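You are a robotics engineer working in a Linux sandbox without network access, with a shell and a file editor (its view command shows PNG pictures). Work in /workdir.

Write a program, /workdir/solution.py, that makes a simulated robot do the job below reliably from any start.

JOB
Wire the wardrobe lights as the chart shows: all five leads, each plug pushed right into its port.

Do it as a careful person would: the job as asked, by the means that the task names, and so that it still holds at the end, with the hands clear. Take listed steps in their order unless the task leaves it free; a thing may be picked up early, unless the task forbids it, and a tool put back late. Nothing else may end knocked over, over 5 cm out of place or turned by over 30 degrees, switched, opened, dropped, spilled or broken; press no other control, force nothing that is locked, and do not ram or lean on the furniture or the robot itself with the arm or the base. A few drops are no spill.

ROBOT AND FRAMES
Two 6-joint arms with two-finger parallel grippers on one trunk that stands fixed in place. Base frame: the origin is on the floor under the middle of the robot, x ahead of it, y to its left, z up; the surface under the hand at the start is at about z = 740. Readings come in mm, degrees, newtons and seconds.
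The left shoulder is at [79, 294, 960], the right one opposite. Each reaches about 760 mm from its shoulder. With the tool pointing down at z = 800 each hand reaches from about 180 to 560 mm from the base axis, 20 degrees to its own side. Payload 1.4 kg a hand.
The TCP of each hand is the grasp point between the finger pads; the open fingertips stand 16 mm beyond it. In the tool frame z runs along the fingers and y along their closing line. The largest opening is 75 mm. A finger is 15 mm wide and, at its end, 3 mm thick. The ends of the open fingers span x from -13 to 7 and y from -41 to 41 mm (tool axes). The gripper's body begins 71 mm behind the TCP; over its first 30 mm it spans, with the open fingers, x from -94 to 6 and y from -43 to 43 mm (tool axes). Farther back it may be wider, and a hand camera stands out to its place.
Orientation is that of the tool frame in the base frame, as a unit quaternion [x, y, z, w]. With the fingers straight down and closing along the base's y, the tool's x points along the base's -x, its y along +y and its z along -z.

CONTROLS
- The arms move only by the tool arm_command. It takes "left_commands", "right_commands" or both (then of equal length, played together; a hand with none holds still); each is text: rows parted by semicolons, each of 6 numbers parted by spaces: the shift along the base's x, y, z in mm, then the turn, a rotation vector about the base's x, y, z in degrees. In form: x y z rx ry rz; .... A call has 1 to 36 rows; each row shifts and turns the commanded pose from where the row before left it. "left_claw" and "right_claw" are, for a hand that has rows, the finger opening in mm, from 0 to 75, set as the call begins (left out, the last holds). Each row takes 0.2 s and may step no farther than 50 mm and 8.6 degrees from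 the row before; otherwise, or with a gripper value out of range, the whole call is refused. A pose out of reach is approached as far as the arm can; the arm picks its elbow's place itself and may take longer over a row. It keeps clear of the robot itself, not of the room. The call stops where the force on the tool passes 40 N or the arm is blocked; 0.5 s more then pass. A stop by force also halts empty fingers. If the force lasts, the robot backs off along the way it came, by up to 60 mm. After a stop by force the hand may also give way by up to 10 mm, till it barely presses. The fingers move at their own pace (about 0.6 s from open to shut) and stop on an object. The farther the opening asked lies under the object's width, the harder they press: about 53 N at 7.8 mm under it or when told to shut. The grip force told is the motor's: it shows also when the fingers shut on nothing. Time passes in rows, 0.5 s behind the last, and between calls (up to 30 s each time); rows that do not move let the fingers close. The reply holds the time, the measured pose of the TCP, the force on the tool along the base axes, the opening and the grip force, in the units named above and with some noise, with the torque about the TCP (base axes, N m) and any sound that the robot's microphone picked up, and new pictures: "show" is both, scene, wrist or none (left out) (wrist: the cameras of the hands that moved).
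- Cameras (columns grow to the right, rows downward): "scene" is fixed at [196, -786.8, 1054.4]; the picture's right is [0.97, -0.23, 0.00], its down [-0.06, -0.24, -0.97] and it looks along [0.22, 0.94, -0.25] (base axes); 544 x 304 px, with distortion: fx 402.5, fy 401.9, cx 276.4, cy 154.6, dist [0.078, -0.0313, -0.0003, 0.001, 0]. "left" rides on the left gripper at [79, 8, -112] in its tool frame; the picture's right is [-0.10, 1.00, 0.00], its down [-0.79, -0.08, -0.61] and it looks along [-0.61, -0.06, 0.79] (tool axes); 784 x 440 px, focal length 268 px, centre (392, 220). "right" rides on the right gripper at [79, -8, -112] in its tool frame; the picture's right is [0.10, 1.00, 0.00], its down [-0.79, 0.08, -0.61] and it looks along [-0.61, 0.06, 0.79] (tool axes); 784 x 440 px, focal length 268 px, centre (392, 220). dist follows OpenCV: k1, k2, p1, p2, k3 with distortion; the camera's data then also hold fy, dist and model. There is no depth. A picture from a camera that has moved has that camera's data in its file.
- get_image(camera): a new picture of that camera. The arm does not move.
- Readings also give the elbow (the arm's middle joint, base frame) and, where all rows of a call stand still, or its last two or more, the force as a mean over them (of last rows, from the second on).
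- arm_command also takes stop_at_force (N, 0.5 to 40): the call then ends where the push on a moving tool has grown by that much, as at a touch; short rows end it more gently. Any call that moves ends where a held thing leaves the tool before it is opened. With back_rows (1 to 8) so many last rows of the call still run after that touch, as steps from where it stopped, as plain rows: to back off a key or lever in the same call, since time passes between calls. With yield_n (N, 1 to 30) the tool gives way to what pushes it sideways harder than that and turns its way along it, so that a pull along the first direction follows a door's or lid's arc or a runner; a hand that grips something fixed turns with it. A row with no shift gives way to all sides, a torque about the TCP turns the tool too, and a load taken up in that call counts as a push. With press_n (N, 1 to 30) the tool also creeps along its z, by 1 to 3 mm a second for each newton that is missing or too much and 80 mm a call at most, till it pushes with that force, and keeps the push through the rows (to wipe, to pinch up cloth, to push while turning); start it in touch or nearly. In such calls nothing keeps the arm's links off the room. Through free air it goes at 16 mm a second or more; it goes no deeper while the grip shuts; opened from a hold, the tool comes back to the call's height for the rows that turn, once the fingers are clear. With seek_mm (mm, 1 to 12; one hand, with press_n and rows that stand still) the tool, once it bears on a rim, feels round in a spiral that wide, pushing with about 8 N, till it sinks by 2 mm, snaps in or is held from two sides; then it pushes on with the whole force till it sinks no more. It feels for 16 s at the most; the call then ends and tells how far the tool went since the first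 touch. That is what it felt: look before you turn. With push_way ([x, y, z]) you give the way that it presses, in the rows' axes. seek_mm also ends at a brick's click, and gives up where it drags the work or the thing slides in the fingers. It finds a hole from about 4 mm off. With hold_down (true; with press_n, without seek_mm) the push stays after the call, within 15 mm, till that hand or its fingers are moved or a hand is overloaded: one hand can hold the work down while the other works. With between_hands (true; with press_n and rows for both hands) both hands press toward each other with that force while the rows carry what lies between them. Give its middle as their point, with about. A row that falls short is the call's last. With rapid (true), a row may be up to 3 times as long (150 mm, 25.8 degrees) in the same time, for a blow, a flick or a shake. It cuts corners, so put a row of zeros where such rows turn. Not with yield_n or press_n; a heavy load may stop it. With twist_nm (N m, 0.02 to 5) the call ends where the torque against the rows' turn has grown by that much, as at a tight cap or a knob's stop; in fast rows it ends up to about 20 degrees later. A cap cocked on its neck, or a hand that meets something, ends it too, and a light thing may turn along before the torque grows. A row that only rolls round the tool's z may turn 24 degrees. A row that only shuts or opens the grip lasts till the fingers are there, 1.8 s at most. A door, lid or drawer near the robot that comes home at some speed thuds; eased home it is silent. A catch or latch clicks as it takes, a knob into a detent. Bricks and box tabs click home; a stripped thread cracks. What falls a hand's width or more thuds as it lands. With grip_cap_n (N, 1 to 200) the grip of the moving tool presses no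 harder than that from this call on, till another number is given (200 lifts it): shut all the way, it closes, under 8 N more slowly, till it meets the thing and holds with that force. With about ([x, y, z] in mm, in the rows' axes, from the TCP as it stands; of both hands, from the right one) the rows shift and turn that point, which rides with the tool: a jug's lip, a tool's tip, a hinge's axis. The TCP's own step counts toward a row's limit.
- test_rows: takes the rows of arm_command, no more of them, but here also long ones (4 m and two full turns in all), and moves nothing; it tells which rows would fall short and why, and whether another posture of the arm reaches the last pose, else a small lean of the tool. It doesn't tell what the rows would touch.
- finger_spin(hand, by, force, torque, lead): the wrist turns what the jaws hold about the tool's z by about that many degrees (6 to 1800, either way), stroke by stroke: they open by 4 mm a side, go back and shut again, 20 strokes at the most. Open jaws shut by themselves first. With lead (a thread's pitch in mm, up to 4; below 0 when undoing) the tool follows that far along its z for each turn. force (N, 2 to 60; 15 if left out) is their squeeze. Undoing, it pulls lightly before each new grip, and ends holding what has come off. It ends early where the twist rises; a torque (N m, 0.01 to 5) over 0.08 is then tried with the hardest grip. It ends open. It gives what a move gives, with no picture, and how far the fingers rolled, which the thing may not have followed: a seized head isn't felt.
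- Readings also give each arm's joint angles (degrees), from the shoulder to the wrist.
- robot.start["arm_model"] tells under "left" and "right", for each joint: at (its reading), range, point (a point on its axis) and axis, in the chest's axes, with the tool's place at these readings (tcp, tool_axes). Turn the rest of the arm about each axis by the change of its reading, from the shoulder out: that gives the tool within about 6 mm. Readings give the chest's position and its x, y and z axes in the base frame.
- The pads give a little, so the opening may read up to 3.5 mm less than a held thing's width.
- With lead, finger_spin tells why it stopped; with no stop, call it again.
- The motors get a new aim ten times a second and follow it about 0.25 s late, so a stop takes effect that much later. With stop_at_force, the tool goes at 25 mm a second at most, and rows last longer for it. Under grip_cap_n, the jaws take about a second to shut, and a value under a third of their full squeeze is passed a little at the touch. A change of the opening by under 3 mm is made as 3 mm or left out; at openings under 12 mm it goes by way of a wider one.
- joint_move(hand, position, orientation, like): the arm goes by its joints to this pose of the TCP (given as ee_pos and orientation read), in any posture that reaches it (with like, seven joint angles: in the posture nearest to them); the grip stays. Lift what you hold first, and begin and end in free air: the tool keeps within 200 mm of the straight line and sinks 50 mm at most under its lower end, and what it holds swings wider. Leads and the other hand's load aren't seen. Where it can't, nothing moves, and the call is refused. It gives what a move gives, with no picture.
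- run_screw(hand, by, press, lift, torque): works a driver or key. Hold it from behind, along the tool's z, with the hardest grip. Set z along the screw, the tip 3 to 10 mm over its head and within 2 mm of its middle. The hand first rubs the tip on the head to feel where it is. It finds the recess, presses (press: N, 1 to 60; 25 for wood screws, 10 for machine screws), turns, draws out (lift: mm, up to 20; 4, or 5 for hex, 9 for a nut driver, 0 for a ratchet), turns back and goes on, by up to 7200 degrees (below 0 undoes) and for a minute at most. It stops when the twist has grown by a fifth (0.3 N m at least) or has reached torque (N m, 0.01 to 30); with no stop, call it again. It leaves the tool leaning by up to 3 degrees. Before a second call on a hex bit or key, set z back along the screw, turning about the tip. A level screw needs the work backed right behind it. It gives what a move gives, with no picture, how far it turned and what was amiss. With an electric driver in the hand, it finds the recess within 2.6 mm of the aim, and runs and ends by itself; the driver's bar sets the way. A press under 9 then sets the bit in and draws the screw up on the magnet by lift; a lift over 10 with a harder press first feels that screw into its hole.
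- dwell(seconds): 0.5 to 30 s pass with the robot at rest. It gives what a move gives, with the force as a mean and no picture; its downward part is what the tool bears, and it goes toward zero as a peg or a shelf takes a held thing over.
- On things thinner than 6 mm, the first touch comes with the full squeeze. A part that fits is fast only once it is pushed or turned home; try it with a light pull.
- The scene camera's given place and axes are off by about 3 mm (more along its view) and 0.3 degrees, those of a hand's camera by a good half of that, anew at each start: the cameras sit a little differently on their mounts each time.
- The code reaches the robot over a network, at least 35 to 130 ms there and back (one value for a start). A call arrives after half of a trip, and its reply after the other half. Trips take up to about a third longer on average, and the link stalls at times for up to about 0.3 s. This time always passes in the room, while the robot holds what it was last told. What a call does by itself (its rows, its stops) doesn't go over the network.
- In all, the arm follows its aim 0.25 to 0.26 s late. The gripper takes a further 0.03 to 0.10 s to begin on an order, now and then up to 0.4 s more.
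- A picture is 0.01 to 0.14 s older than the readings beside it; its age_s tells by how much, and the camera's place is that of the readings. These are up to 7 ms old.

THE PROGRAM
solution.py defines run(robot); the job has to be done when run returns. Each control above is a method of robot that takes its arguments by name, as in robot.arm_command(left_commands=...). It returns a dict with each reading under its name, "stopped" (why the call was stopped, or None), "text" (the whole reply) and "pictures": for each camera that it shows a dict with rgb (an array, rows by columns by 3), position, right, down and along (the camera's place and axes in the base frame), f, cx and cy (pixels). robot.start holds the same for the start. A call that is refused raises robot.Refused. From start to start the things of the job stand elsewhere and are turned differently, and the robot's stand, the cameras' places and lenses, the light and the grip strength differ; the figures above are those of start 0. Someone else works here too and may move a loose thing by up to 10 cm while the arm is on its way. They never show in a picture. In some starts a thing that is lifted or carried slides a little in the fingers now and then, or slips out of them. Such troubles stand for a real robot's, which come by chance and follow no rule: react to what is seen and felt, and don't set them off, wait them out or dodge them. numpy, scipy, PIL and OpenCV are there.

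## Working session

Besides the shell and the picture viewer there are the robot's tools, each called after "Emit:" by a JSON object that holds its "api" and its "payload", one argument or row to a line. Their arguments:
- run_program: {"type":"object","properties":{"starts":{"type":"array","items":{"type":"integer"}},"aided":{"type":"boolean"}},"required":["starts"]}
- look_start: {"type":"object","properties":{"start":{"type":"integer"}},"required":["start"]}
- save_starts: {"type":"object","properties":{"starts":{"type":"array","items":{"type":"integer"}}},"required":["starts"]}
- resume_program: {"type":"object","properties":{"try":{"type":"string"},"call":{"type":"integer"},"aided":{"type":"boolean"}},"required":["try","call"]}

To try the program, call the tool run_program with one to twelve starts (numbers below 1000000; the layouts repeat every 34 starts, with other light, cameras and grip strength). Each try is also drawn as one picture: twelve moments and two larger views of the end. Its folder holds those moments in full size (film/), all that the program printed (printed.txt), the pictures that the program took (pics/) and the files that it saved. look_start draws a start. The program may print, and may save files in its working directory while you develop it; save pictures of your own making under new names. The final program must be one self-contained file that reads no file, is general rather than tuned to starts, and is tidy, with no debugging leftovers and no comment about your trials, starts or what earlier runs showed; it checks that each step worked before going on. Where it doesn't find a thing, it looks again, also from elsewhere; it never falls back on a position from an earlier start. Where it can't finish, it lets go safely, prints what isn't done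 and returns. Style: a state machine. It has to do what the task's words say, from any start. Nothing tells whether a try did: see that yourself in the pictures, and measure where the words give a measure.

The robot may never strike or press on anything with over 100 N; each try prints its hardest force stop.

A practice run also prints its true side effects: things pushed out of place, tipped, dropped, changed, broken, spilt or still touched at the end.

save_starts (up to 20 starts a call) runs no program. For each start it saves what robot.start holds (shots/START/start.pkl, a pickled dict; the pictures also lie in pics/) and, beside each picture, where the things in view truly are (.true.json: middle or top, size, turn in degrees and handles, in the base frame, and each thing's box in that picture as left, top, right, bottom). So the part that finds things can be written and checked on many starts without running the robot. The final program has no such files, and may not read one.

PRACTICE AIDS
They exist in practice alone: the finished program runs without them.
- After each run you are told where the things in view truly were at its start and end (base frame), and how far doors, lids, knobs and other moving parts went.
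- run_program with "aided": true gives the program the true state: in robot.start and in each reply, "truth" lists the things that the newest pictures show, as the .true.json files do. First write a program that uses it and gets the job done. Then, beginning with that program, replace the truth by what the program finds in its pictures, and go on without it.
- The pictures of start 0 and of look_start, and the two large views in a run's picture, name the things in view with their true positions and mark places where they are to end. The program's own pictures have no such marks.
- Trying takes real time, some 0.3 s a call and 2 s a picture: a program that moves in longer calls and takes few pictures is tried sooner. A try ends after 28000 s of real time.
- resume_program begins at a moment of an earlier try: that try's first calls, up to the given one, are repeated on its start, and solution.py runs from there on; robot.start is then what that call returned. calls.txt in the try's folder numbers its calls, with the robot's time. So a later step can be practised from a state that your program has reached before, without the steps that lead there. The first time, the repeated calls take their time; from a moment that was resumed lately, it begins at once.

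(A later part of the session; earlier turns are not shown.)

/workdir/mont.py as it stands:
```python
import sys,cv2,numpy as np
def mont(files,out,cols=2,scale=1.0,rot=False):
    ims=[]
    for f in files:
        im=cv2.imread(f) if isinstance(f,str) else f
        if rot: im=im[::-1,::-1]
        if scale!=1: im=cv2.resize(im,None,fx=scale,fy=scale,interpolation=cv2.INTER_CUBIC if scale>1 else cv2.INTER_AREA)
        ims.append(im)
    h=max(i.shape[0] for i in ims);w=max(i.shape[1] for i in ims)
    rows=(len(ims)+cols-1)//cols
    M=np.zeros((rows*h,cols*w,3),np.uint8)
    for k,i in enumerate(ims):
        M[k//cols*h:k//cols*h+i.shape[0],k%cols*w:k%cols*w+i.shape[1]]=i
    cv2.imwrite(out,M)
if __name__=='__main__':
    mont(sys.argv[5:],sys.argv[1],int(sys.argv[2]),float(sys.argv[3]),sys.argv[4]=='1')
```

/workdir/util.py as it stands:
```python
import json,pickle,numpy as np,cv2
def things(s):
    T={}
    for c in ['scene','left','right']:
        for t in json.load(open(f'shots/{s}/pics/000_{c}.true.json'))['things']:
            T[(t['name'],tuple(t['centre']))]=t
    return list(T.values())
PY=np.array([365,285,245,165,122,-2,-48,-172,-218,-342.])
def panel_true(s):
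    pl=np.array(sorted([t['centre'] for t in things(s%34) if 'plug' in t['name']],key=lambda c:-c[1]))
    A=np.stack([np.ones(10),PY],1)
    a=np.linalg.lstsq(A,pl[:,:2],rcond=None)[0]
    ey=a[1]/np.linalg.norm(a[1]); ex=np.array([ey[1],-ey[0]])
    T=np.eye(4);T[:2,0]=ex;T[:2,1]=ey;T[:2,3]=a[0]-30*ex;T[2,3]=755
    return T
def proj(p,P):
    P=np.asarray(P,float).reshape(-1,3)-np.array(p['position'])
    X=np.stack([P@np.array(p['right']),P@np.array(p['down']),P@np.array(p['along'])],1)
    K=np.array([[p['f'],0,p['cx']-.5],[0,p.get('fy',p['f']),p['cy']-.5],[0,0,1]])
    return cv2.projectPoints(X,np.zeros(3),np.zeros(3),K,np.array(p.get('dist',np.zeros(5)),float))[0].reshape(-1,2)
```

View /workdir/v/a.png

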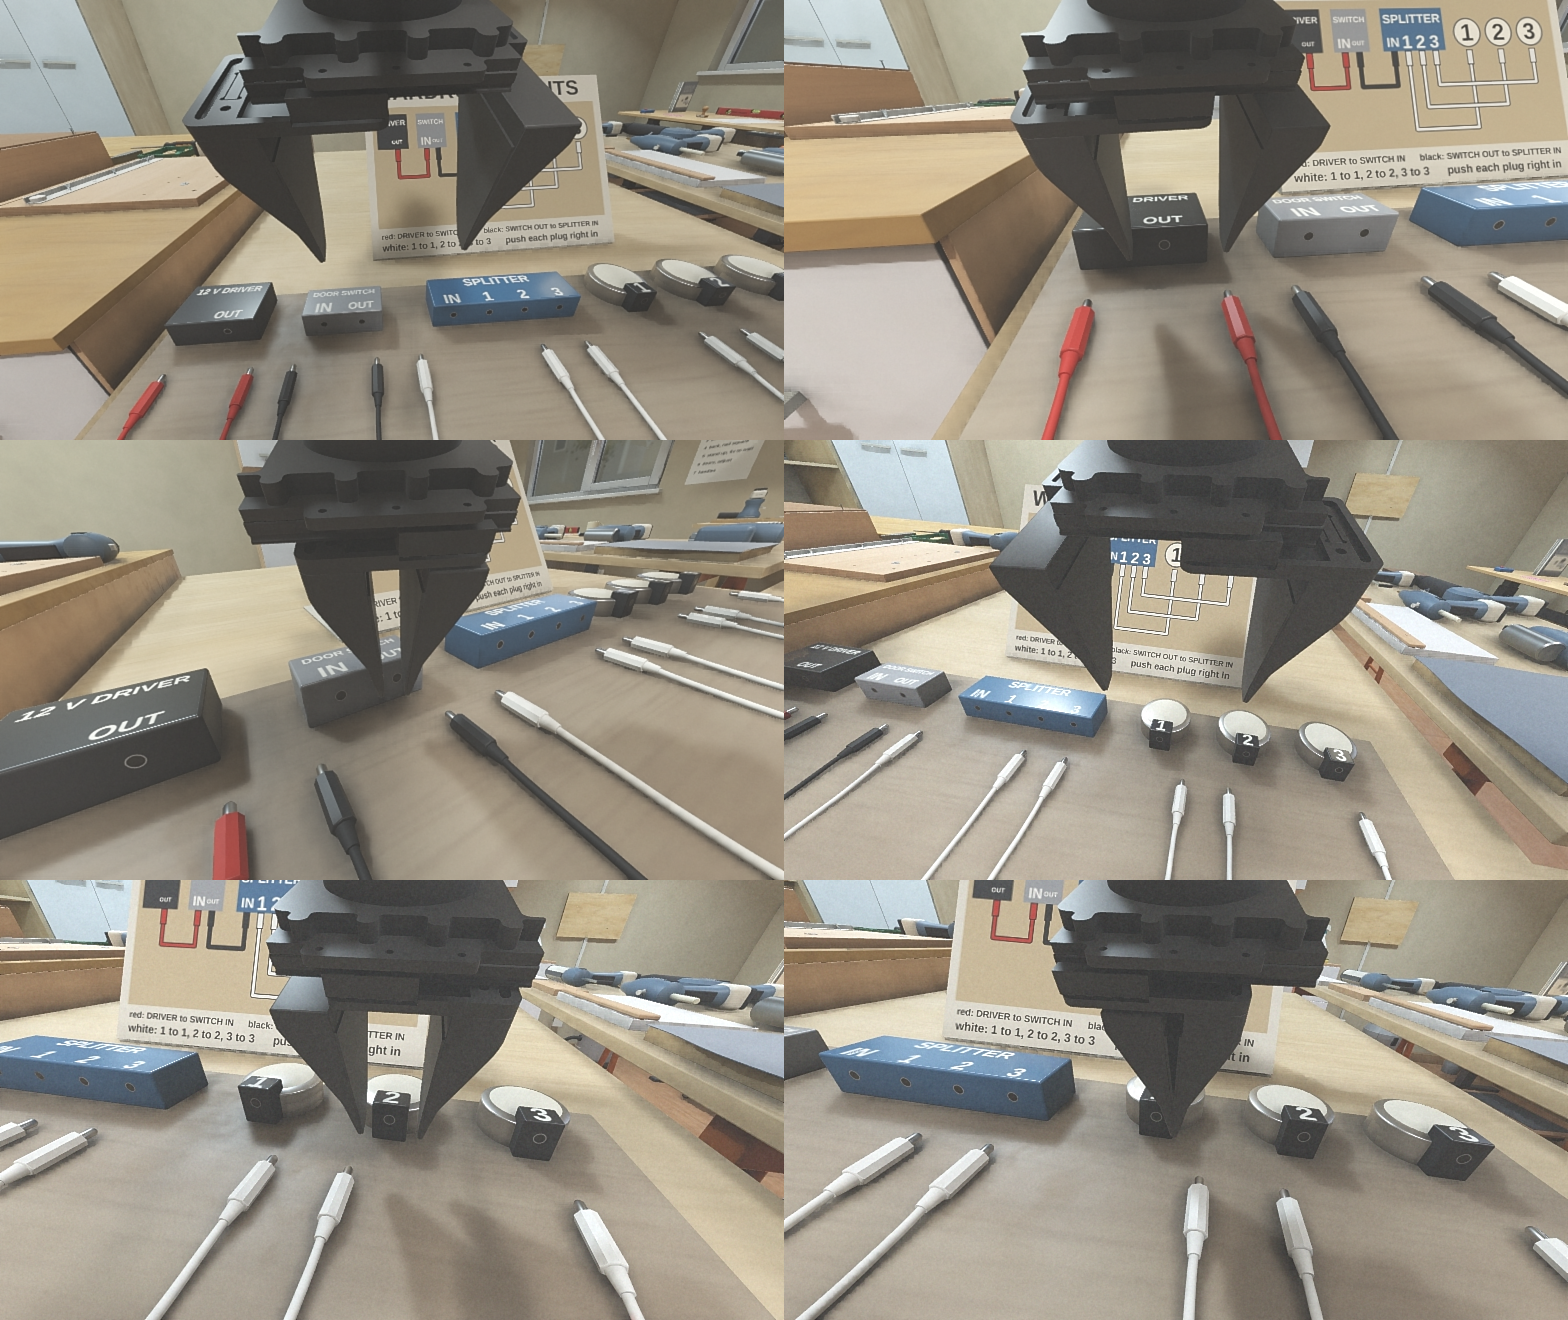

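```bash
cd /workdir; cat > ba0.py <<'E'
# offline: bundle adjustment of the panel model
import numpy as np, cv2, pickle
from scipy.spatial.transform import Rotation as Rot
from scipy.optimize import least_squares
from scipy import ndimage as ndi
from util import *
def cam_T(p):
    R=np.stack([p['right'],p['down'],p['along']],1); R=Rot.from_matrix(R).as_matrix()
    T=np.eye(4);T[:3,:3]=R;T[:3,3]=p['position'];return T
def tcp_T(r,h):
    T=np.eye(4);T[:3,:3]=Rot.from_quat(r[h+'_orientation']).as_matrix();T[:3,3]=r[h+'_ee_pos'];return T
def ex(v):
    T=np.eye(4);T[:3,:3]=Rot.from_rotvec(v[3:]).as_matrix();T[:3,3]=v[:3];return T
F=267.9
def pr(T,P,F=F):
    X=(P-T[:3,3])@T[:3,:3]
    return X[:,:2]/np.maximum(X[:,2:],1)*F+[391.5,219.5]
M0=dict(fx=90,dx1=150,dy0=285,dy1=375,dh=32,sx1=130,sy0=158,sy1=238,sh=28,px1=135,py0=-62,py1=100,ph=28,
  l1=-140,l2=-235,l3=-330,bw=12,bx1=106,bh=28,lx=124,lr=25,lh=20,lR=30,back=160,left=400,right=-400,
  pz=15,pD=310,pSi=218,pSo=178,pI=80,p1=40,p2=0,p3=-40,pr=3.0,b0=18,b1=42,lz=15)
def seg(a,b,n):
    t=(np.arange(n)+1)/(n+1); a=np.array(a,float);b=np.array(b,float)
    return a+t[:,None]*(b-a), np.tile((b-a)/np.linalg.norm(b-a),(n,1))
def boxes(m):
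    B=[(m['fx'],m['dx1'],m['dy0'],m['dy1'],0,m['dh']),(m['fx'],m['sx1'],m['sy0'],m['sy1'],0,m['sh']),(m['fx'],m['px1'],m['py0'],m['py1'],0,m['ph'])]
    for k in('l1','l2','l3'): B.append((m['fx'],m['bx1'],m[k]-m['bw'],m[k]+m['bw'],0,m['bh']))
    return B
NB=[(10,16,5),(7,14,5),(8,28,5),(3,5,5),(3,5,5),(3,5,5)]
def model(m,eye,plugs=True):
    P=[];D=[];V=[];K=[]
    def add(p,d,v,k): P.append(p);D.append(d);V.append(np.broadcast_to(v,len(p)));K.append(np.full(len(p),k))
    for bi,(b,nb) in enumerate(zip(boxes(m),NB)):
        lo=np.array(b[0::2]);hi=np.array(b[1::2]);c=(lo+hi)/2
        for ax in range(3):
            a1,a2=[a for a in range(3) if a!=ax]
            for s1 in(0,1):
                for s2 in(0,1):
                    a=lo.copy().astype(float);a[a1]=(lo,hi)[s1][a1];a[a2]=(lo,hi)[s2][a2];e=a.copy();e[ax]=hi[ax]
                    f1=(eye[a1]-a[a1])*(2*s1-1)>0;f2=(eye[a2]-a[a2])*(2*s2-1)>0
                    p,d=seg(a,e,nb[ax])
                    sil=f1!=f2
                    if sil and not(a2==2 and s2==0):
                        r=m.get('bev',0.8)
                        n1=np.zeros(3);n1[a1]=2*s1-1;n2=np.zeros(3);n2[a2]=2*s2-1
                        n=np.cross(d[0],eye-a);n/=np.linalg.norm(n);n*=np.sign(n@(n1+n2))
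                        p=p-r*(n1+n2)+r*n
                    add(p,d,f1 or f2,0 if sil else 1)
    t=np.arange(24)/24*2*np.pi
    for k in('l1','l2','l3'):
        add(np.stack([m['lx']+m['lr']*np.cos(t),m[k]+m['lr']*np.sin(t),0*t+m['lh']],1),np.stack([-np.sin(t),np.cos(t),0*t],1),True,2)
    t=np.arange(8)/8*2*np.pi
    for k in('pD','pSi','pSo','pI','p1','p2','p3','l1','l2','l3'):
        add(np.stack([0*t+m['fx']-.1,m[k]+m['pr']*np.cos(t),m['lz' if k[0]=='l' else 'pz']+m['pr']*np.sin(t)],1),np.stack([0*t,-np.sin(t),np.cos(t)],1),True,3)
    add(*seg([m['back'],-390,0],[m['back'],390,0],60),True,4)
    add(*seg([-140,m['right'],0],[150,m['right'],0],20),True,4)
    add(*seg([-140,m['left'],0],[150,m['left'],0],20),True,4)
    if plugs:
      oc=np.array([(5.5,2.278),(2.278,5.5),(-2.278,5.5),(-5.5,2.278),(-5.5,-2.278),(-2.278,-5.5),(2.278,-5.5),(5.5,-2.278)])
      for y in PY:
        ang=np.arctan2(oc[:,0]+y-eye[1],eye[2]-oc[:,1]-5.5)
        for i in(ang.argmin(),ang.argmax()):
            add(*seg([m['b0'],y+oc[i,0],5.5+oc[i,1]],[m['b1'],y+oc[i,0],5.5+oc[i,1]],5),True,5)
        add(*seg([m['b1'],y-4,11],[m['b1'],y+4,11],2),True,6)
    return np.concatenate(P),np.concatenate(D),np.concatenate(V),np.concatenate(K)
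def hidden(m,eye,P):
    h=np.zeros(len(P),bool)
    B=boxes(m)+[(m['lx']-27,m['lx']+27,m[k]-27,m[k]+27,0,m['lh']-1) for k in('l1','l2','l3')]
    d=eye-P
    for b in B:
        lo=np.array(b[0::2])+.6;hi=np.array(b[1::2])-.6
        t0=(lo-P)/d;t1=(hi-P)/d
        tn=np.minimum(t0,t1).max(1);tf=np.maximum(t0,t1).min(1)
        h|=(tf>np.maximum(tn,0))
    return h
FING=np.array([(7,0,16),(7,4,16),(-8,0,16),(-8,4,16),(8,0,-35),(-30,0,-60),(12,0,-60),(12,32,-56),(-25,32,-56),(8,22,-25)],float)
def gmask(Tct,w,grow=5):
    M=np.zeros((440,784),np.uint8)
    for s in(1,-1):
        P=FING.copy();P[:,1]=s*(P[:,1]+w/2)
        cv2.fillConvexPoly(M,cv2.convexHull(pr(Tct,P).astype(np.int32)),1)
    M[439-135:,783-550:783-235]=1
    return cv2.dilate(M,np.ones((2*grow+1,)*2,np.uint8))>0
def prep(rgb):
    I=np.sqrt(rgb.astype(np.float32)+5)
    return cv2.GaussianBlur(I,(0,0),0.7)
def profiles(I,uv,tn,R):
    n=np.stack([-tn[:,1],tn[:,0]],1); s=np.arange(-R-.5,R+.51,.5)
    acc=0
    for k in(-1,0,1):
        q=(uv[:,None]+s[None,:,None]*n[:,None]+k*tn[:,None]).astype(np.float32)
        acc=acc+cv2.remap(I,q[...,0],q[...,1],cv2.INTER_LINEAR,borderMode=cv2.BORDER_REPLICATE)
    g=(acc[:,2:]-acc[:,:-2])/3
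    return g,s[1:-1],n
def samples(v,m,plugs=True):
    T=v['T'];P,D,V,K=model(m,T[:3,3],plugs)
    uv=pr(T,P);tn=pr(T,P+D*.5)-uv;tn/=np.linalg.norm(tn,axis=1,keepdims=True)+1e-9
    ok=V&~hidden(m,T[:3,3],P)&(uv[:,0]>4)&(uv[:,0]<779)&(uv[:,1]>4)&(uv[:,1]<435)
    i=np.where(ok)[0]; i=i[~v['mask'][uv[i,1].astype(int),uv[i,0].astype(int)]]
    return i,P[i],uv[i],tn[i],K[i]
def match(v,m,R,sig):
    i,P,uv,tn,K=samples(v,m)
    g,s,n=profiles(v['I'],uv,tn,R)
    a=np.linalg.norm(g,axis=2)
    a=np.where((K==3)[:,None],np.maximum(-g.sum(2),0)/1.7,a)
    pk=np.zeros_like(a,bool);pk[:,1:-1]=(a[:,1:-1]>=a[:,:-2])&(a[:,1:-1]>a[:,2:])
    sc=pk*a/(a+1.0)*np.exp(-.5*(s/sig)**2)
    j=np.clip(sc.argmax(1),1,len(s)-2);r=np.arange(len(j))
    a0,a1,a2=a[r,j-1],a[r,j],a[r,j+1]
    off=s[j]+.25*(a0-a2)/np.minimum(a0-2*a1+a2,-1e-6)
    w=(a1/(a1+.7))*(sc.max(1)>0)*(a1>.15)*np.array([1,.3,1,.7,.7,1,.7])[K]
    k=w>0
    return i[k],P[k],(uv+off[:,None]*n)[k],n[k],w[k]
def fitpose(v,m,sched=((12,8),(8,5),(6,3),(4,2),(3,1.5),(3,1.5))):
    for R,sig in sched:
        i,P,q,n,w=match(v,m,R,sig);T=v['T']
        f=lambda x:np.r_[w*((pr(T@ex(x),P)-q)*n).sum(1),x[:3]/10,x[3:]*10]
        x=least_squares(f,np.zeros(6),loss='cauchy',f_scale=sig/4,x_scale=[1,1,1,.005,.005,.005],max_nfev=12).x
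        v['T']=T@ex(x)
    r=((pr(v['T'],P)-q)*n).sum(1)
    return (w*(abs(r)<.8)).sum()/len(samples(v,m)[0])
def coarse(v,m):
    T0=v['T'];best=[]
    gx=cv2.Sobel(v['I'],cv2.CV_32F,1,0)/8;gy=cv2.Sobel(v['I'],cv2.CV_32F,0,1)/8
    G=[]
    for k in range(8):
        a=np.linalg.norm(gx*np.cos(k*np.pi/8)+gy*np.sin(k*np.pi/8),axis=2);b=np.linalg.norm(-gx*np.sin(k*np.pi/8)+gy*np.cos(k*np.pi/8),axis=2)
        a=np.maximum(a-b,0);a=a/(a+.5);a[v['mask']]=0
        G.append(cv2.GaussianBlur(cv2.dilate(a,np.ones((5,5))),(0,0),1.5))
    G=np.array(G)
    i,P,uv,tn,K=samples(v,m);o=np.round(np.arctan2(tn[:,0],-tn[:,1])/np.pi*8).astype(int)%8
    for rx in np.arange(-8,8.1,1):
      for ry in np.arange(-8,8.1,1):
        for rz in np.arange(-6,6.1,1.5):
            T=T0@ex(np.r_[0,0,0,np.radians([rx,ry,rz])]);u=pr(T,P).round().astype(int)
            best.append((G[o,np.clip(u[:,1],0,439),np.clip(u[:,0],0,783)].mean(),rx,ry,rz))
    best.sort(reverse=True);v['T']=T0@ex(np.r_[0,0,0,np.radians(best[0][1:])])
def draw(v,m):
    im=cv2.resize(v['rgb'][...,::-1],None,fx=2,fy=2,interpolation=cv2.INTER_CUBIC)
    cs,_=cv2.findContours(v['mask'].astype(np.uint8),0,1);cv2.drawContours(im,[c*2 for c in cs],-1,(255,0,255),1)
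    i,P,uv,tn,K=samples(v,m)
    for u in uv: cv2.circle(im,tuple(((u*2+.5)*16).astype(int)),16,(0,255,0),-1,cv2.LINE_AA,4)
    return im[::-1,::-1]
def load(run,s):
    out=[]
    for tag,r in pickle.load(open(f'runs/{run}/log.pkl','rb'))[1:]:
        for h,p in r.get('pictures',{}).items():
            if h=='scene':continue
            Tc=cam_T(p);Tt=tcp_T(r,h)
            out.append(dict(s=s,h=h,rgb=p['rgb'],I=prep(p['rgb']),Tr=Tc,Tt=Tt,q=r[h+'_joint angles'],T=np.linalg.inv(panel_true(s))@Tc,mask=gmask(np.linalg.inv(Tt)@Tc,r[h+'_grip_width'])))
    return out
if __name__=='__main__':
    from mont import mont
    V=load('005_start0',0)+load('005_start1',1)+load('005_start14',14)
    for v in V:
        T0=v['T'];coarse(v,M0);v['sc']=fitpose(v,M0);d=np.linalg.inv(T0)@v['T']
        print(v['s'],v['h'],round(v['sc'],2),d[:3,3].round(1),Rot.from_matrix(d[:3,:3]).as_rotvec(degrees=True).round(1))
    pickle.dump(V,open('V.pkl','wb'))
    mont([draw(V[k],M0) for k in(1,14)],'v/a.png',1)
E
time python3 ba0.py
```

```text
0 left 0.27 [1.8 5.6 5.2] [ 0.9 -0.3 -1.4]
0 left 0.26 [-5.5 -2.3 -5.1] [-1.7  1.2 -0.6]
0 left 0.25 [-2.3 -3.6 -4. ] [-2.   0.9 -1.1]
0 left 0.23 [-1.9 -3.3 -2.2] [-1.6  1.  -0.8]
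0 left 0.24 [-1.  -2.2 -1.9] [-1.1  0.7 -1.4]
0 left 0.26 [-3.5 -1.6 -3.8] [-1.2  0.9 -0.5]
0 left 0.19 [3.3 4.9 3. ] [ 1.6 -0.6 -1.4]
0 left 0.23 [1.  2.7 2.1] [ 1.  -0.1 -1.1]
0 left 0.27 [-2.6 -6.3  2.6] [-1.5 -0.  -1.1]
0 left 0.26 [-7.8 -6.8  1.2] [-2.1  0.9 -0.8]
0 right 0.29 [-16.9   2.8   2.1] [ 3.3  1.9 -3.1]
0 right 0.29 [-13.    4.    0.8] [ 3.7  2.7 -2.3]
0 right 0.32 [-8.7  5.7  0.3] [ 4.3  3.2 -0.9]
0 right 0.3 [-12.8   6.6   0.4] [ 4.8  2.2 -1.9]
0 right 0.27 [-11.5   6.    5.8] [ 4.1  3.9 -0.4]
0 right 0.31 [-11.    5.4   2.8] [ 3.6  1.5 -3.9]
0 right 0.26 [-14.9   6.9   2.6] [ 4.8  1.3 -3. ]
0 right 0.22 [-14.2   0.8   1.6] [ 2.4  0.3 -4.2]
0 right 0.29 [-13.3   5.7   1.4] [ 3.3  1.6 -3.1]
0 right 0.3 [-9.8  5.1 -0.2] [ 3.1  2.4 -2.1]
1 left 0.28 [ 3.2 -0.1 -1. ] [-0.3 -1.1  0.7]
1 left 0.32 [-9.2 -9.5 -5.6] [-3.   0.4  1.4]
1 left 0.23 [-1.7 -1.8 -6.6] [-1.3 -0.1  1.1]
1 left 0.21 [ 1.8  1.8 -1.4] [-0. -1.  1.]
1 left 0.24 [-0.5  5.6  0.8] [ 1.8 -0.5  1.9]
1 left 0.24 [-4.1 -4.6 -3.2] [-1.8  0.1  1.9]
1 left 0.24 [ 5.1  4.  -0.1] [ 1.1 -1.7  0.8]
1 left 0.28 [ 2.8  3.1 -0.2] [ 1.  -1.1  0.8]
1 left 0.3 [-1.7 -5.  -1.6] [-2.5 -1.1  0.7]
1 left 0.31 [-3.1 -7.7 -1.1] [-2.  -0.5  1.1]
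1 right 0.26 [3.  2.9 5.4] [ 1.  -2.3  0.2]
1 right 0.26 [6.9 6.5 5. ] [ 2.3 -2.2  0.1]
1 right 0.27 [8.5 5.2 3. ] [ 2.6 -2.1  0.7]
1 right 0.23 [5.8 5.2 4.1] [ 2.4 -2.4  0.4]
1 right 0.22 [6.5 3.2 3.6] [ 1.7 -1.9  0.7]
1 right 0.26 [6.9 0.1 4.4] [ 0.2 -2.6 -0.6]
1 right 0.22 [3.2 4.8 5.6] [ 2.1 -2.4  0. ]
1 right 0.2 [ 0.9 -1.1  1. ] [-0.3 -1.5 -0.2]
1 right 0.17 [-0.5 -6.8  0.7] [ 1.7 -1.4 -0.1]
1 right 0.25 [7.7 1.9 3.6] [ 1.  -2.2  0. ]
14 left 0.27 [3.9 6.5 6.7] [ 2.1 -0.5  1.4]
14 left 0.26 [-4.5 -1.2 -4.7] [0.3 0.7 1.5]
14 left 0.21 [-3.6  0.5 -4.7] [0.7 0.6 1.6]
14 left 0.19 [2.1 2.9 3.9] [ 1.7 -0.4  1.5]
14 left 0.23 [0.1 2.3 4.7] [ 1.2 -0.1  2. ]
14 left 0.27 [ 0.1 -1.7 -2.7] [ 0.9 -0.   1.3]
14 left 0.22 [ 8.4 -0.4  3.5] [ 3.9 -0.8  1.5]
14 left 0.19 [5.5 2.5 3.4] [ 2.6 -0.6  1.2]
14 left 0.21 [6.  2.8 5.1] [ 2.8 -1.1  1.1]
14 left 0.19 [-2.   0.5 -1.3] [1.1 0.2 1.4]
14 right 0.29 [1.  4.6 1.9] [ 1.  -0.3 -0.5]
14 right 0.3 [4.1 3.9 0.9] [ 0.9 -0.2 -0.7]
14 right 0.36 [4.8 3.8 1. ] [ 1.8 -0.1 -0.3]
14 right 0.3 [3.3 3.5 0.5] [ 1.7 -0.5 -0.5]
14 right 0.29 [1.7 3.7 2.3] [1.5 0.2 0.1]
14 right 0.33 [ 4.4 -1.4  0.2] [-0.  -0.6 -1. ]
14 right 0.26 [0.6 3.7 0.9] [ 1.5 -0.2 -0.5]
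14 right 0.24 [0.2 4.5 2.4] [ 1.4 -0.4 -0.6]
14 right 0.3 [ 4.5 -0.1  1.7] [-0.2 -0.4 -1.1]
14 right 0.31 [4.  4.  2.4] [ 0.7 -0.2 -0.8]
real	0m23.437s
user	0m21.971s
sys	0m1.527s
```

View /workdir/v/a.png

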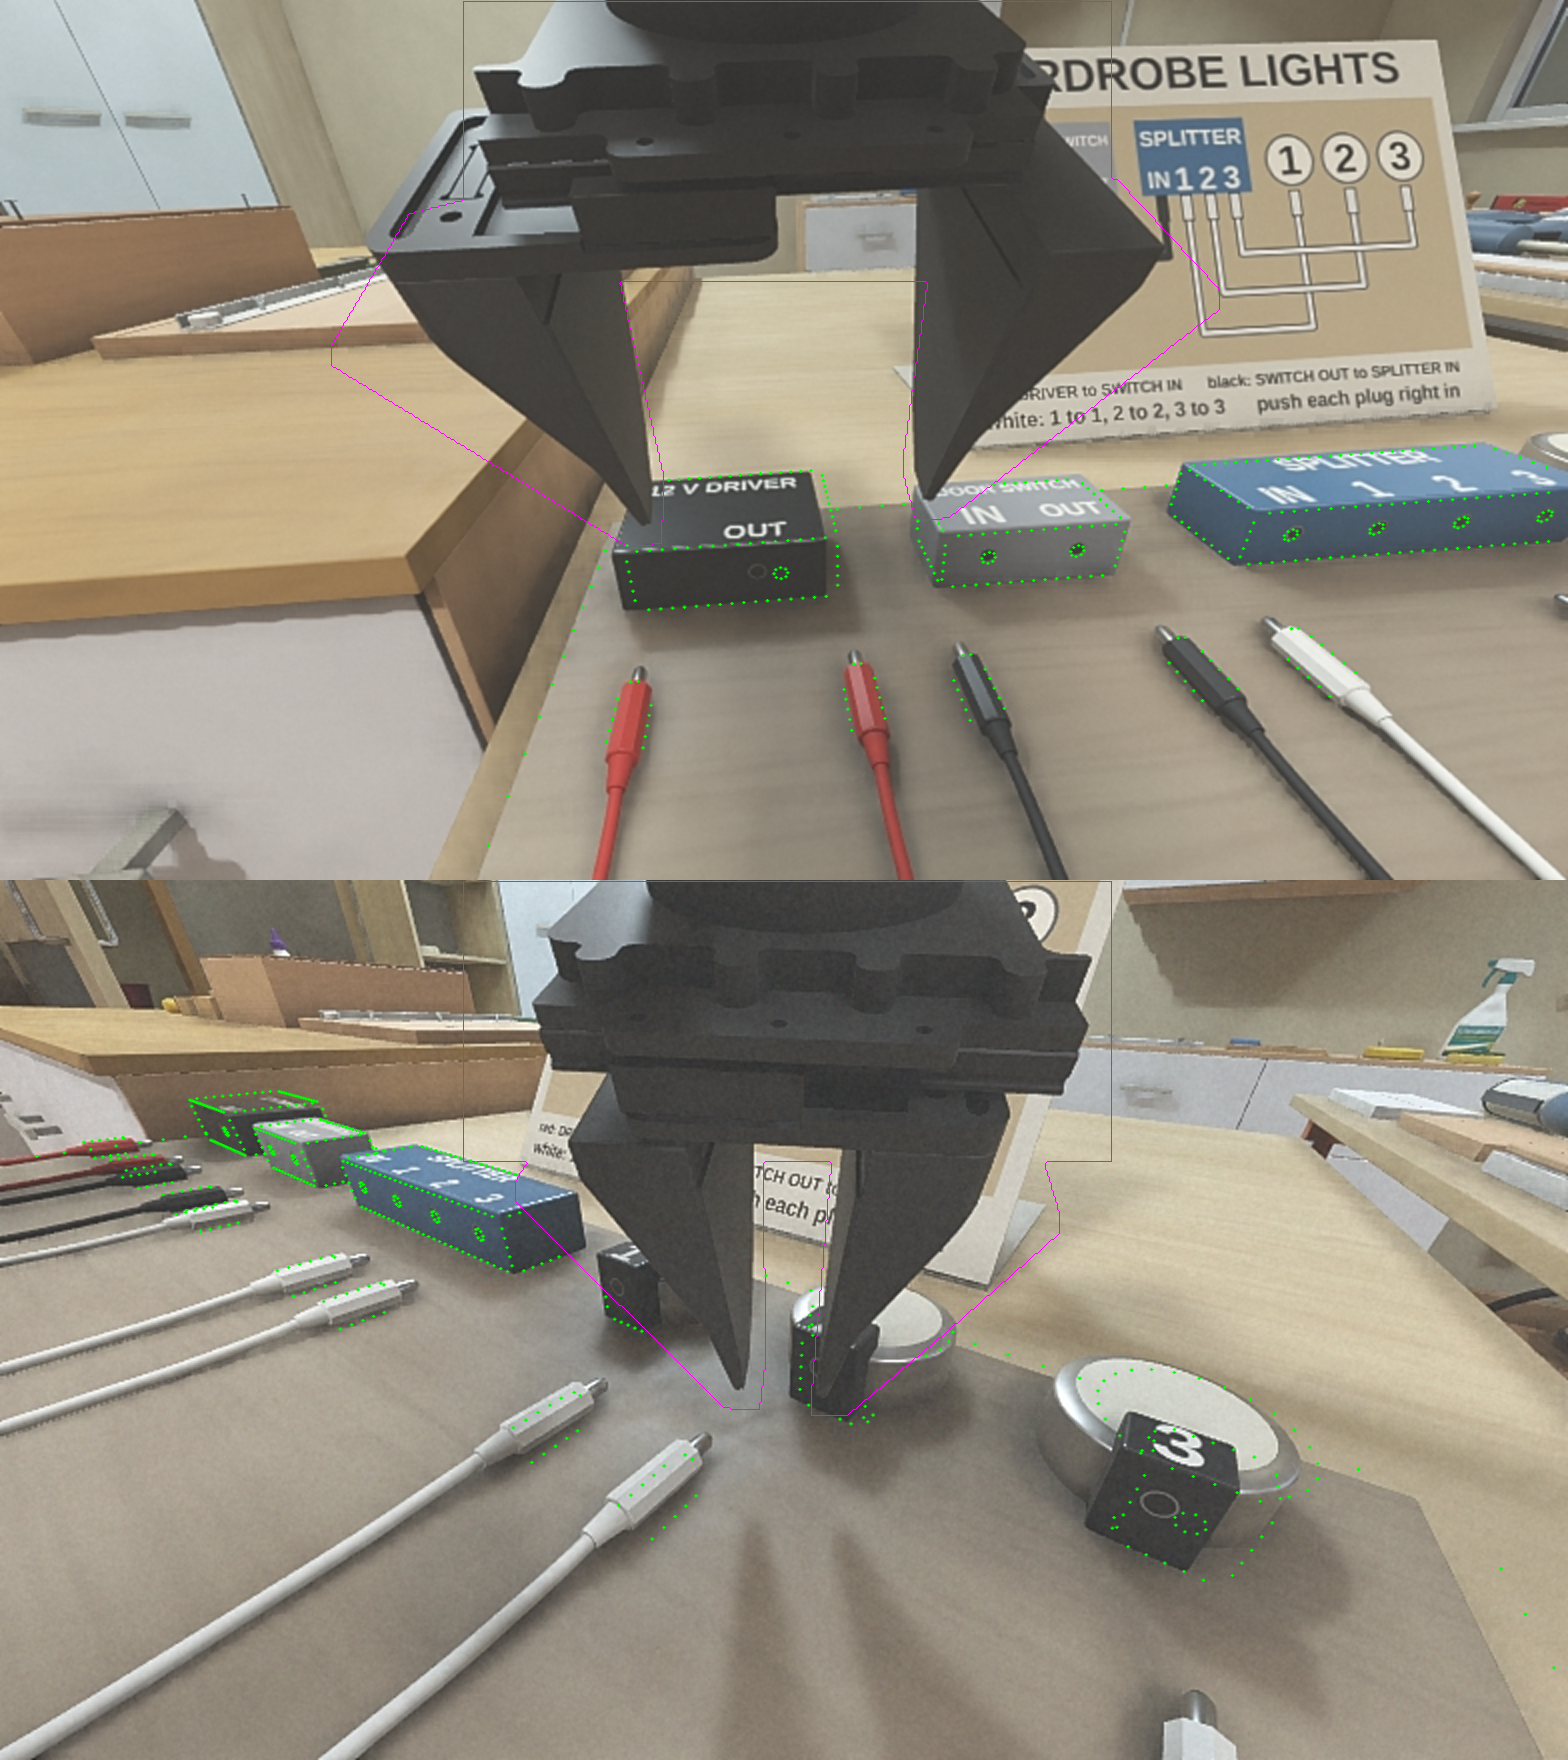

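```bash
cd /workdir; cat > ba1.py <<'E'
from ba0 import *
from mont import mont
import sys
V=pickle.load(open('V.pkl','rb'))
m=dict(M0);m.update(dy0=290,dy1=380,pD=320,l1=-138,l2=-232,l3=-326,right=-380,left=400,bev=.8)
keys=[k for k in m if k not in('fx','lR')]
def step(V,m,R,sig):
    n=len(keys);H=np.zeros((n,n));g=np.zeros(n);loc=[];cost=0;cnt=0
    for v in V:
        i,P,q,nn,w=match(v,m,R,sig);T=v['T']
        res=lambda T,P:((pr(T,P)-q)*nn).sum(1)
        r=res(T,P);W=w**2/(1+(r/(sig/3))**2)
        Jp=np.stack([(res(T@ex(np.eye(6)[k]*1e-4),P)-r)/1e-4 for k in range(6)],1)
        Jm=np.stack([(res(T,model({**m,k:m[k]+1e-3},T[:3,3])[0][i])-r)/1e-3 for k in keys],1)
        Jm[abs(Jm)>20]=0
        A=np.linalg.inv(Jp.T@(W[:,None]*Jp)+np.eye(6)*1e-3);B=Jp.T@(W[:,None]*Jm);b=Jp.T@(W*r)
        H+=Jm.T@(W[:,None]*Jm)-B.T@A@B;g+=Jm.T@(W*r)-B.T@A@b;loc.append((A,B,b));cost+=(abs(r)<.5).sum();cnt+=len(r)
    d=-np.linalg.solve(H+np.eye(n)*.01,g)
    for k,x in zip(keys,d): m[k]+=x
    for v,(A,B,b) in zip(V,loc): v['T']=v['T']@ex(-A@(b+B@d))
    return cost/cnt
W=V[::2]
for R,sig in [(14,9)]*4+[(9,6)]*4+[(6,3)]*4:
    print(round(step(W,m,R,sig),3),end=' ')
for v in V: v['T']=np.linalg.inv(panel_true(v['s']))@v['Tr'];coarse(v,m);v['sc']=fitpose(v,m)
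for R,sig in [(6,3)]*2+[(3,1.5)]*4:
    print(round(step(V,m,R,sig),3),end=' ')
print({k:round(float(x),2) for k,x in m.items()});print([round(float(v['sc']),2) for v in V])
pickle.dump(V,open('V1.pkl','wb'));pickle.dump(m,open('m1.pkl','wb'))
mont([draw(V[k],m)[300:] for k in(1,14,19)],'v/a.png',1)
E
time python3 ba1.py
```

```text
0.244 0.375 0.444 0.432 0.465 0.494 0.514 0.519 0.561 0.595 0.608 0.619 0.633 0.631 0.654 0.658 0.66 0.66 {'fx': 90.0, 'dx1': 149.67, 'dy0': 290.55, 'dy1': 380.44, 'dh': 30.62, 'sx1': 129.56, 'sy0': 157.74, 'sy1': 242.66, 'sh': 31.11, 'px1': 134.66, 'py0': -62.27, 'py1': 102.57, 'ph': 30.78, 'l1': -139.88, 'l2': -234.97, 'l3': -330.08, 'bw': 11.93, 'bx1': 108.01, 'bh': 29.21, 'lx': 125.18, 'lr': 28.06, 'lh': 20.91, 'lR': 30.0, 'back': 159.53, 'left': 399.88, 'right': -374.49, 'pz': 17.07, 'pD': 320.73, 'pSi': 220.39, 'pSo': 180.28, 'pI': 79.99, 'p1': 40.04, 'p2': 0.02, 'p3': -39.96, 'pr': 2.77, 'b0': 18.0, 'b1': 44.43, 'lz': 17.21, 'bev': 1.75}
[0.43, 0.44, 0.39, 0.39, 0.38, 0.39, 0.41, 0.39, 0.4, 0.36, 0.45, 0.45, 0.46, 0.43, 0.33, 0.39, 0.45, 0.43, 0.4, 0.38, 0.48, 0.47, 0.45, 0.42, 0.43, 0.45, 0.45, 0.43, 0.43, 0.41, 0.4, 0.39, 0.4, 0.38, 0.21, 0.35, 0.36, 0.39, 0.35, 0.31, 0.45, 0.45, 0.42, 0.38, 0.38, 0.4, 0.42, 0.41, 0.44, 0.42, 0.46, 0.46, 0.5, 0.42, 0.41, 0.39, 0.41, 0.41, 0.41, 0.42]
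real	1m51.346s
user	1m49.354s
sys	0m1.647s
```

View /workdir/v/a.png

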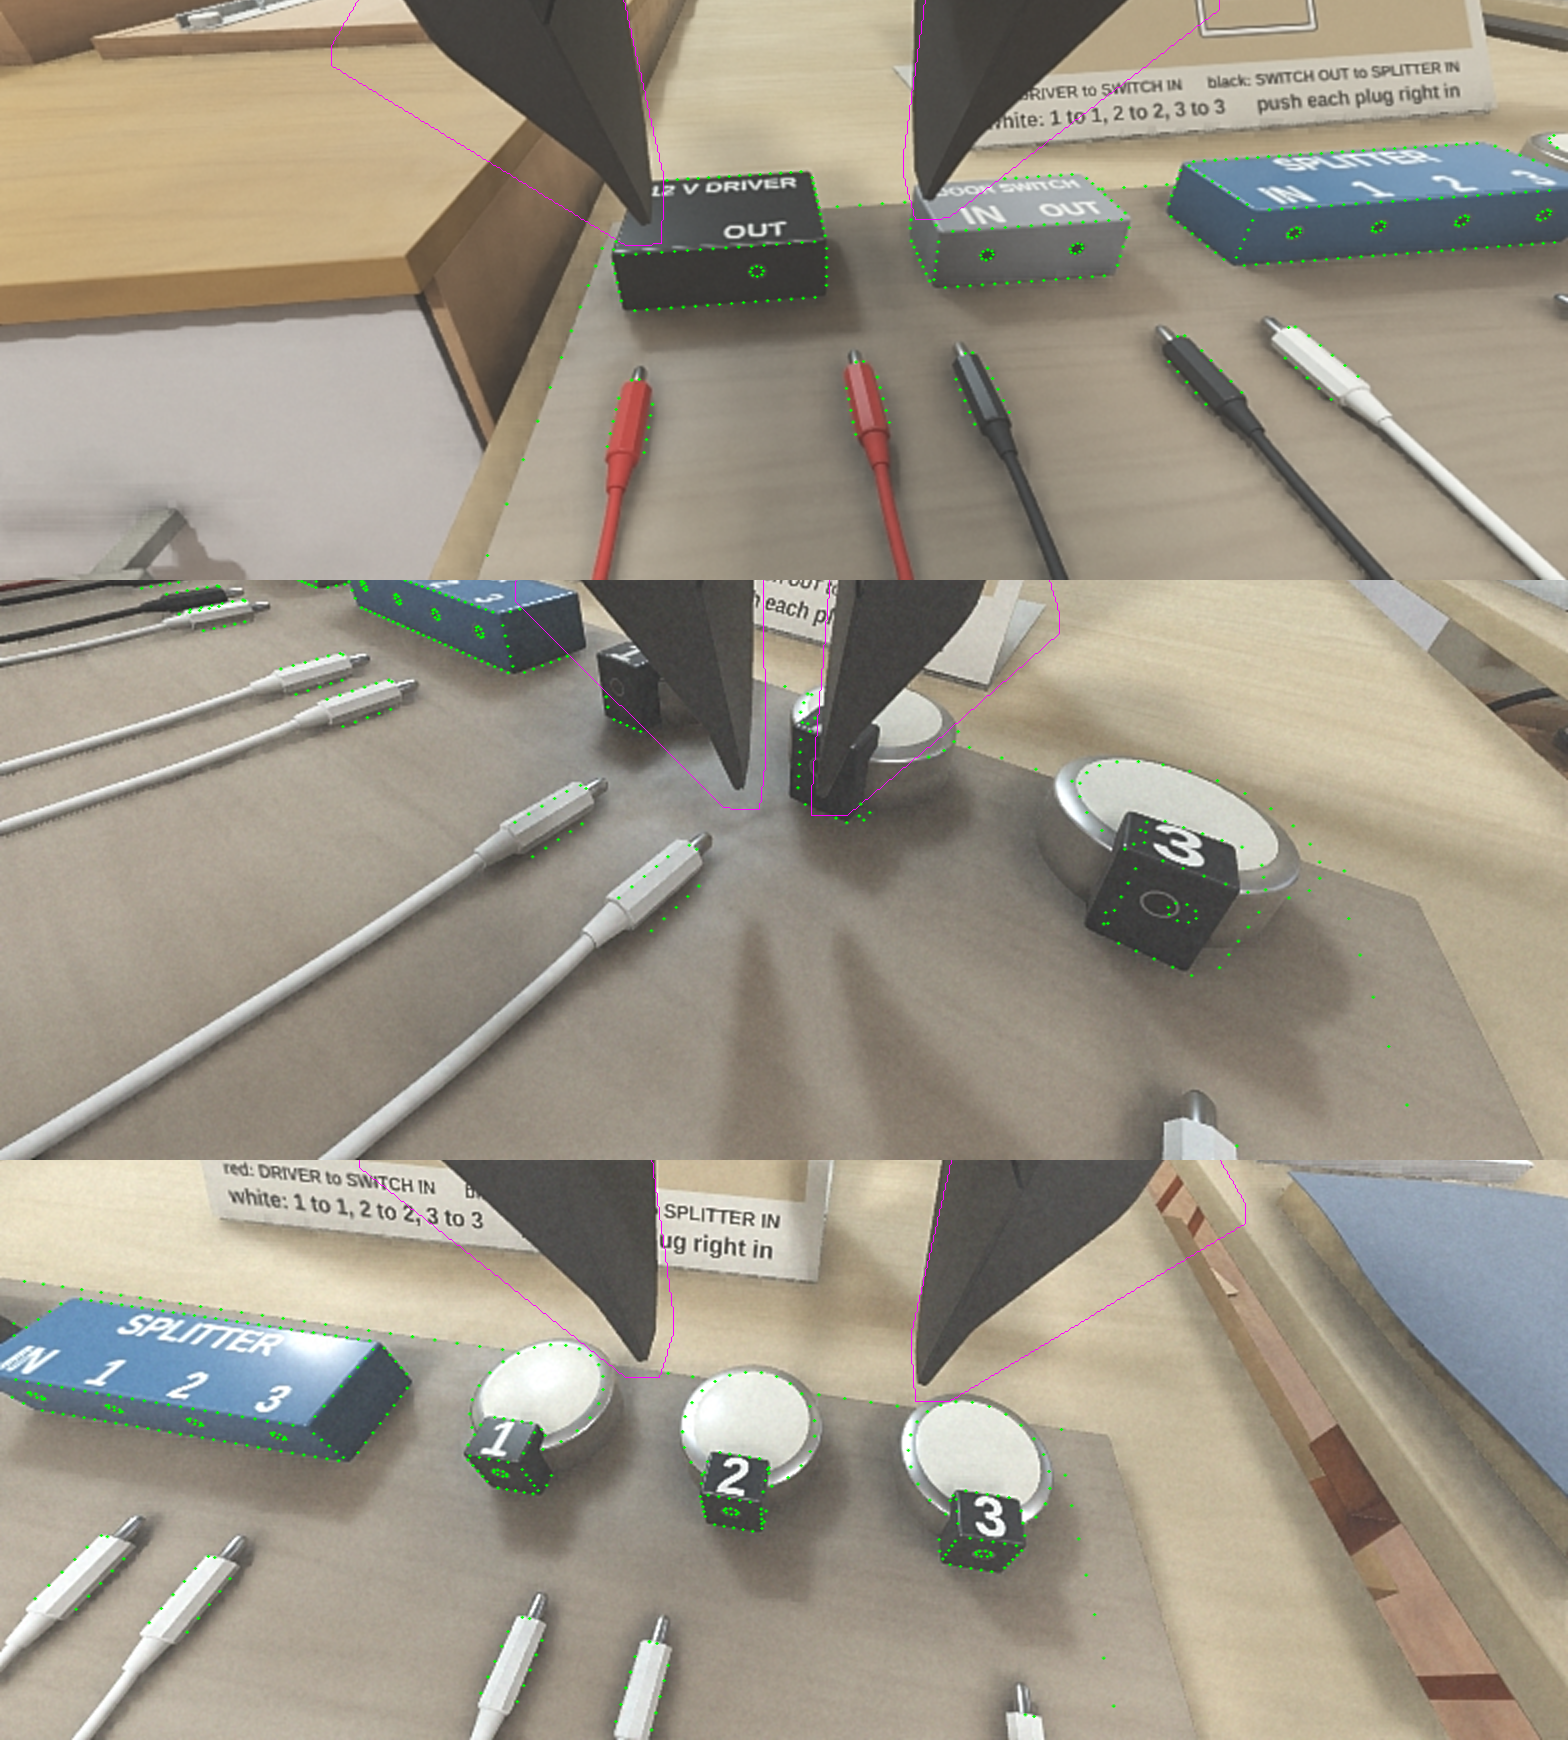

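```bash
cd /workdir; cat > ba2.py <<'E'
from ba0 import *
from mont import mont
V=pickle.load(open('V1.pkl','rb'));m=pickle.load(open('m1.pkl','rb'))
def rect(v,z,xs,ys):
    Y,X=np.meshgrid(ys,xs);uv=pr(v['T'],np.stack([X,Y,0*X+z],-1).reshape(-1,3)).reshape(*X.shape,2).astype(np.float32)
    return cv2.remap(v['rgb'][...,::-1].copy(),uv[...,0],uv[...,1],cv2.INTER_CUBIC)
ims=[]
for k,y in[(8,122),(9,285),(19,-218),(13,-218),(16,-172),(6,122)]:
  for z in(11,5.5):
    im=rect(V[k],z,np.arange(62,-5,-.1),np.arange(y+7,y-7,-.1))
    for x in range(0,61,5): cv2.line(im,(0,(62-x)*10),(12,(62-x)*10),(0,255,0));cv2.line(im,(128,(62-x)*10),(140,(62-x)*10),(0,255,0));cv2.putText(im,str(x),(0,(62-x)*10),0,.35,(0,0,255))
    ims.append(im)
    print(k,V[k]['T'][:3,3].round(0))
mont(ims,'v/a.png',12)
ims=[]
for k in(19,12,13):
  for z in(20,22,24):
    im=rect(V[k],z,np.arange(165,85,-.2),np.arange(-290,-370,-.2))
    for r in(25,30): cv2.circle(im,(200,200),r*5,(0,255,0))
    ims.append(im)
mont(ims,'v/b.png',3)
E
python3 ba2.py
```

```text
8 [  3. 107. 223.]
8 [  3. 107. 223.]
9 [  4. 287. 221.]
9 [  4. 287. 221.]
19 [  12. -265.  224.]
19 [  12. -265.  224.]
13 [ -55. -255.  119.]
13 [ -55. -255.  119.]
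16 [ -54. -164.  119.]
16 [ -54. -164.  119.]
6 [-58.  92. 116.]
6 [-58.  92. 116.]
```

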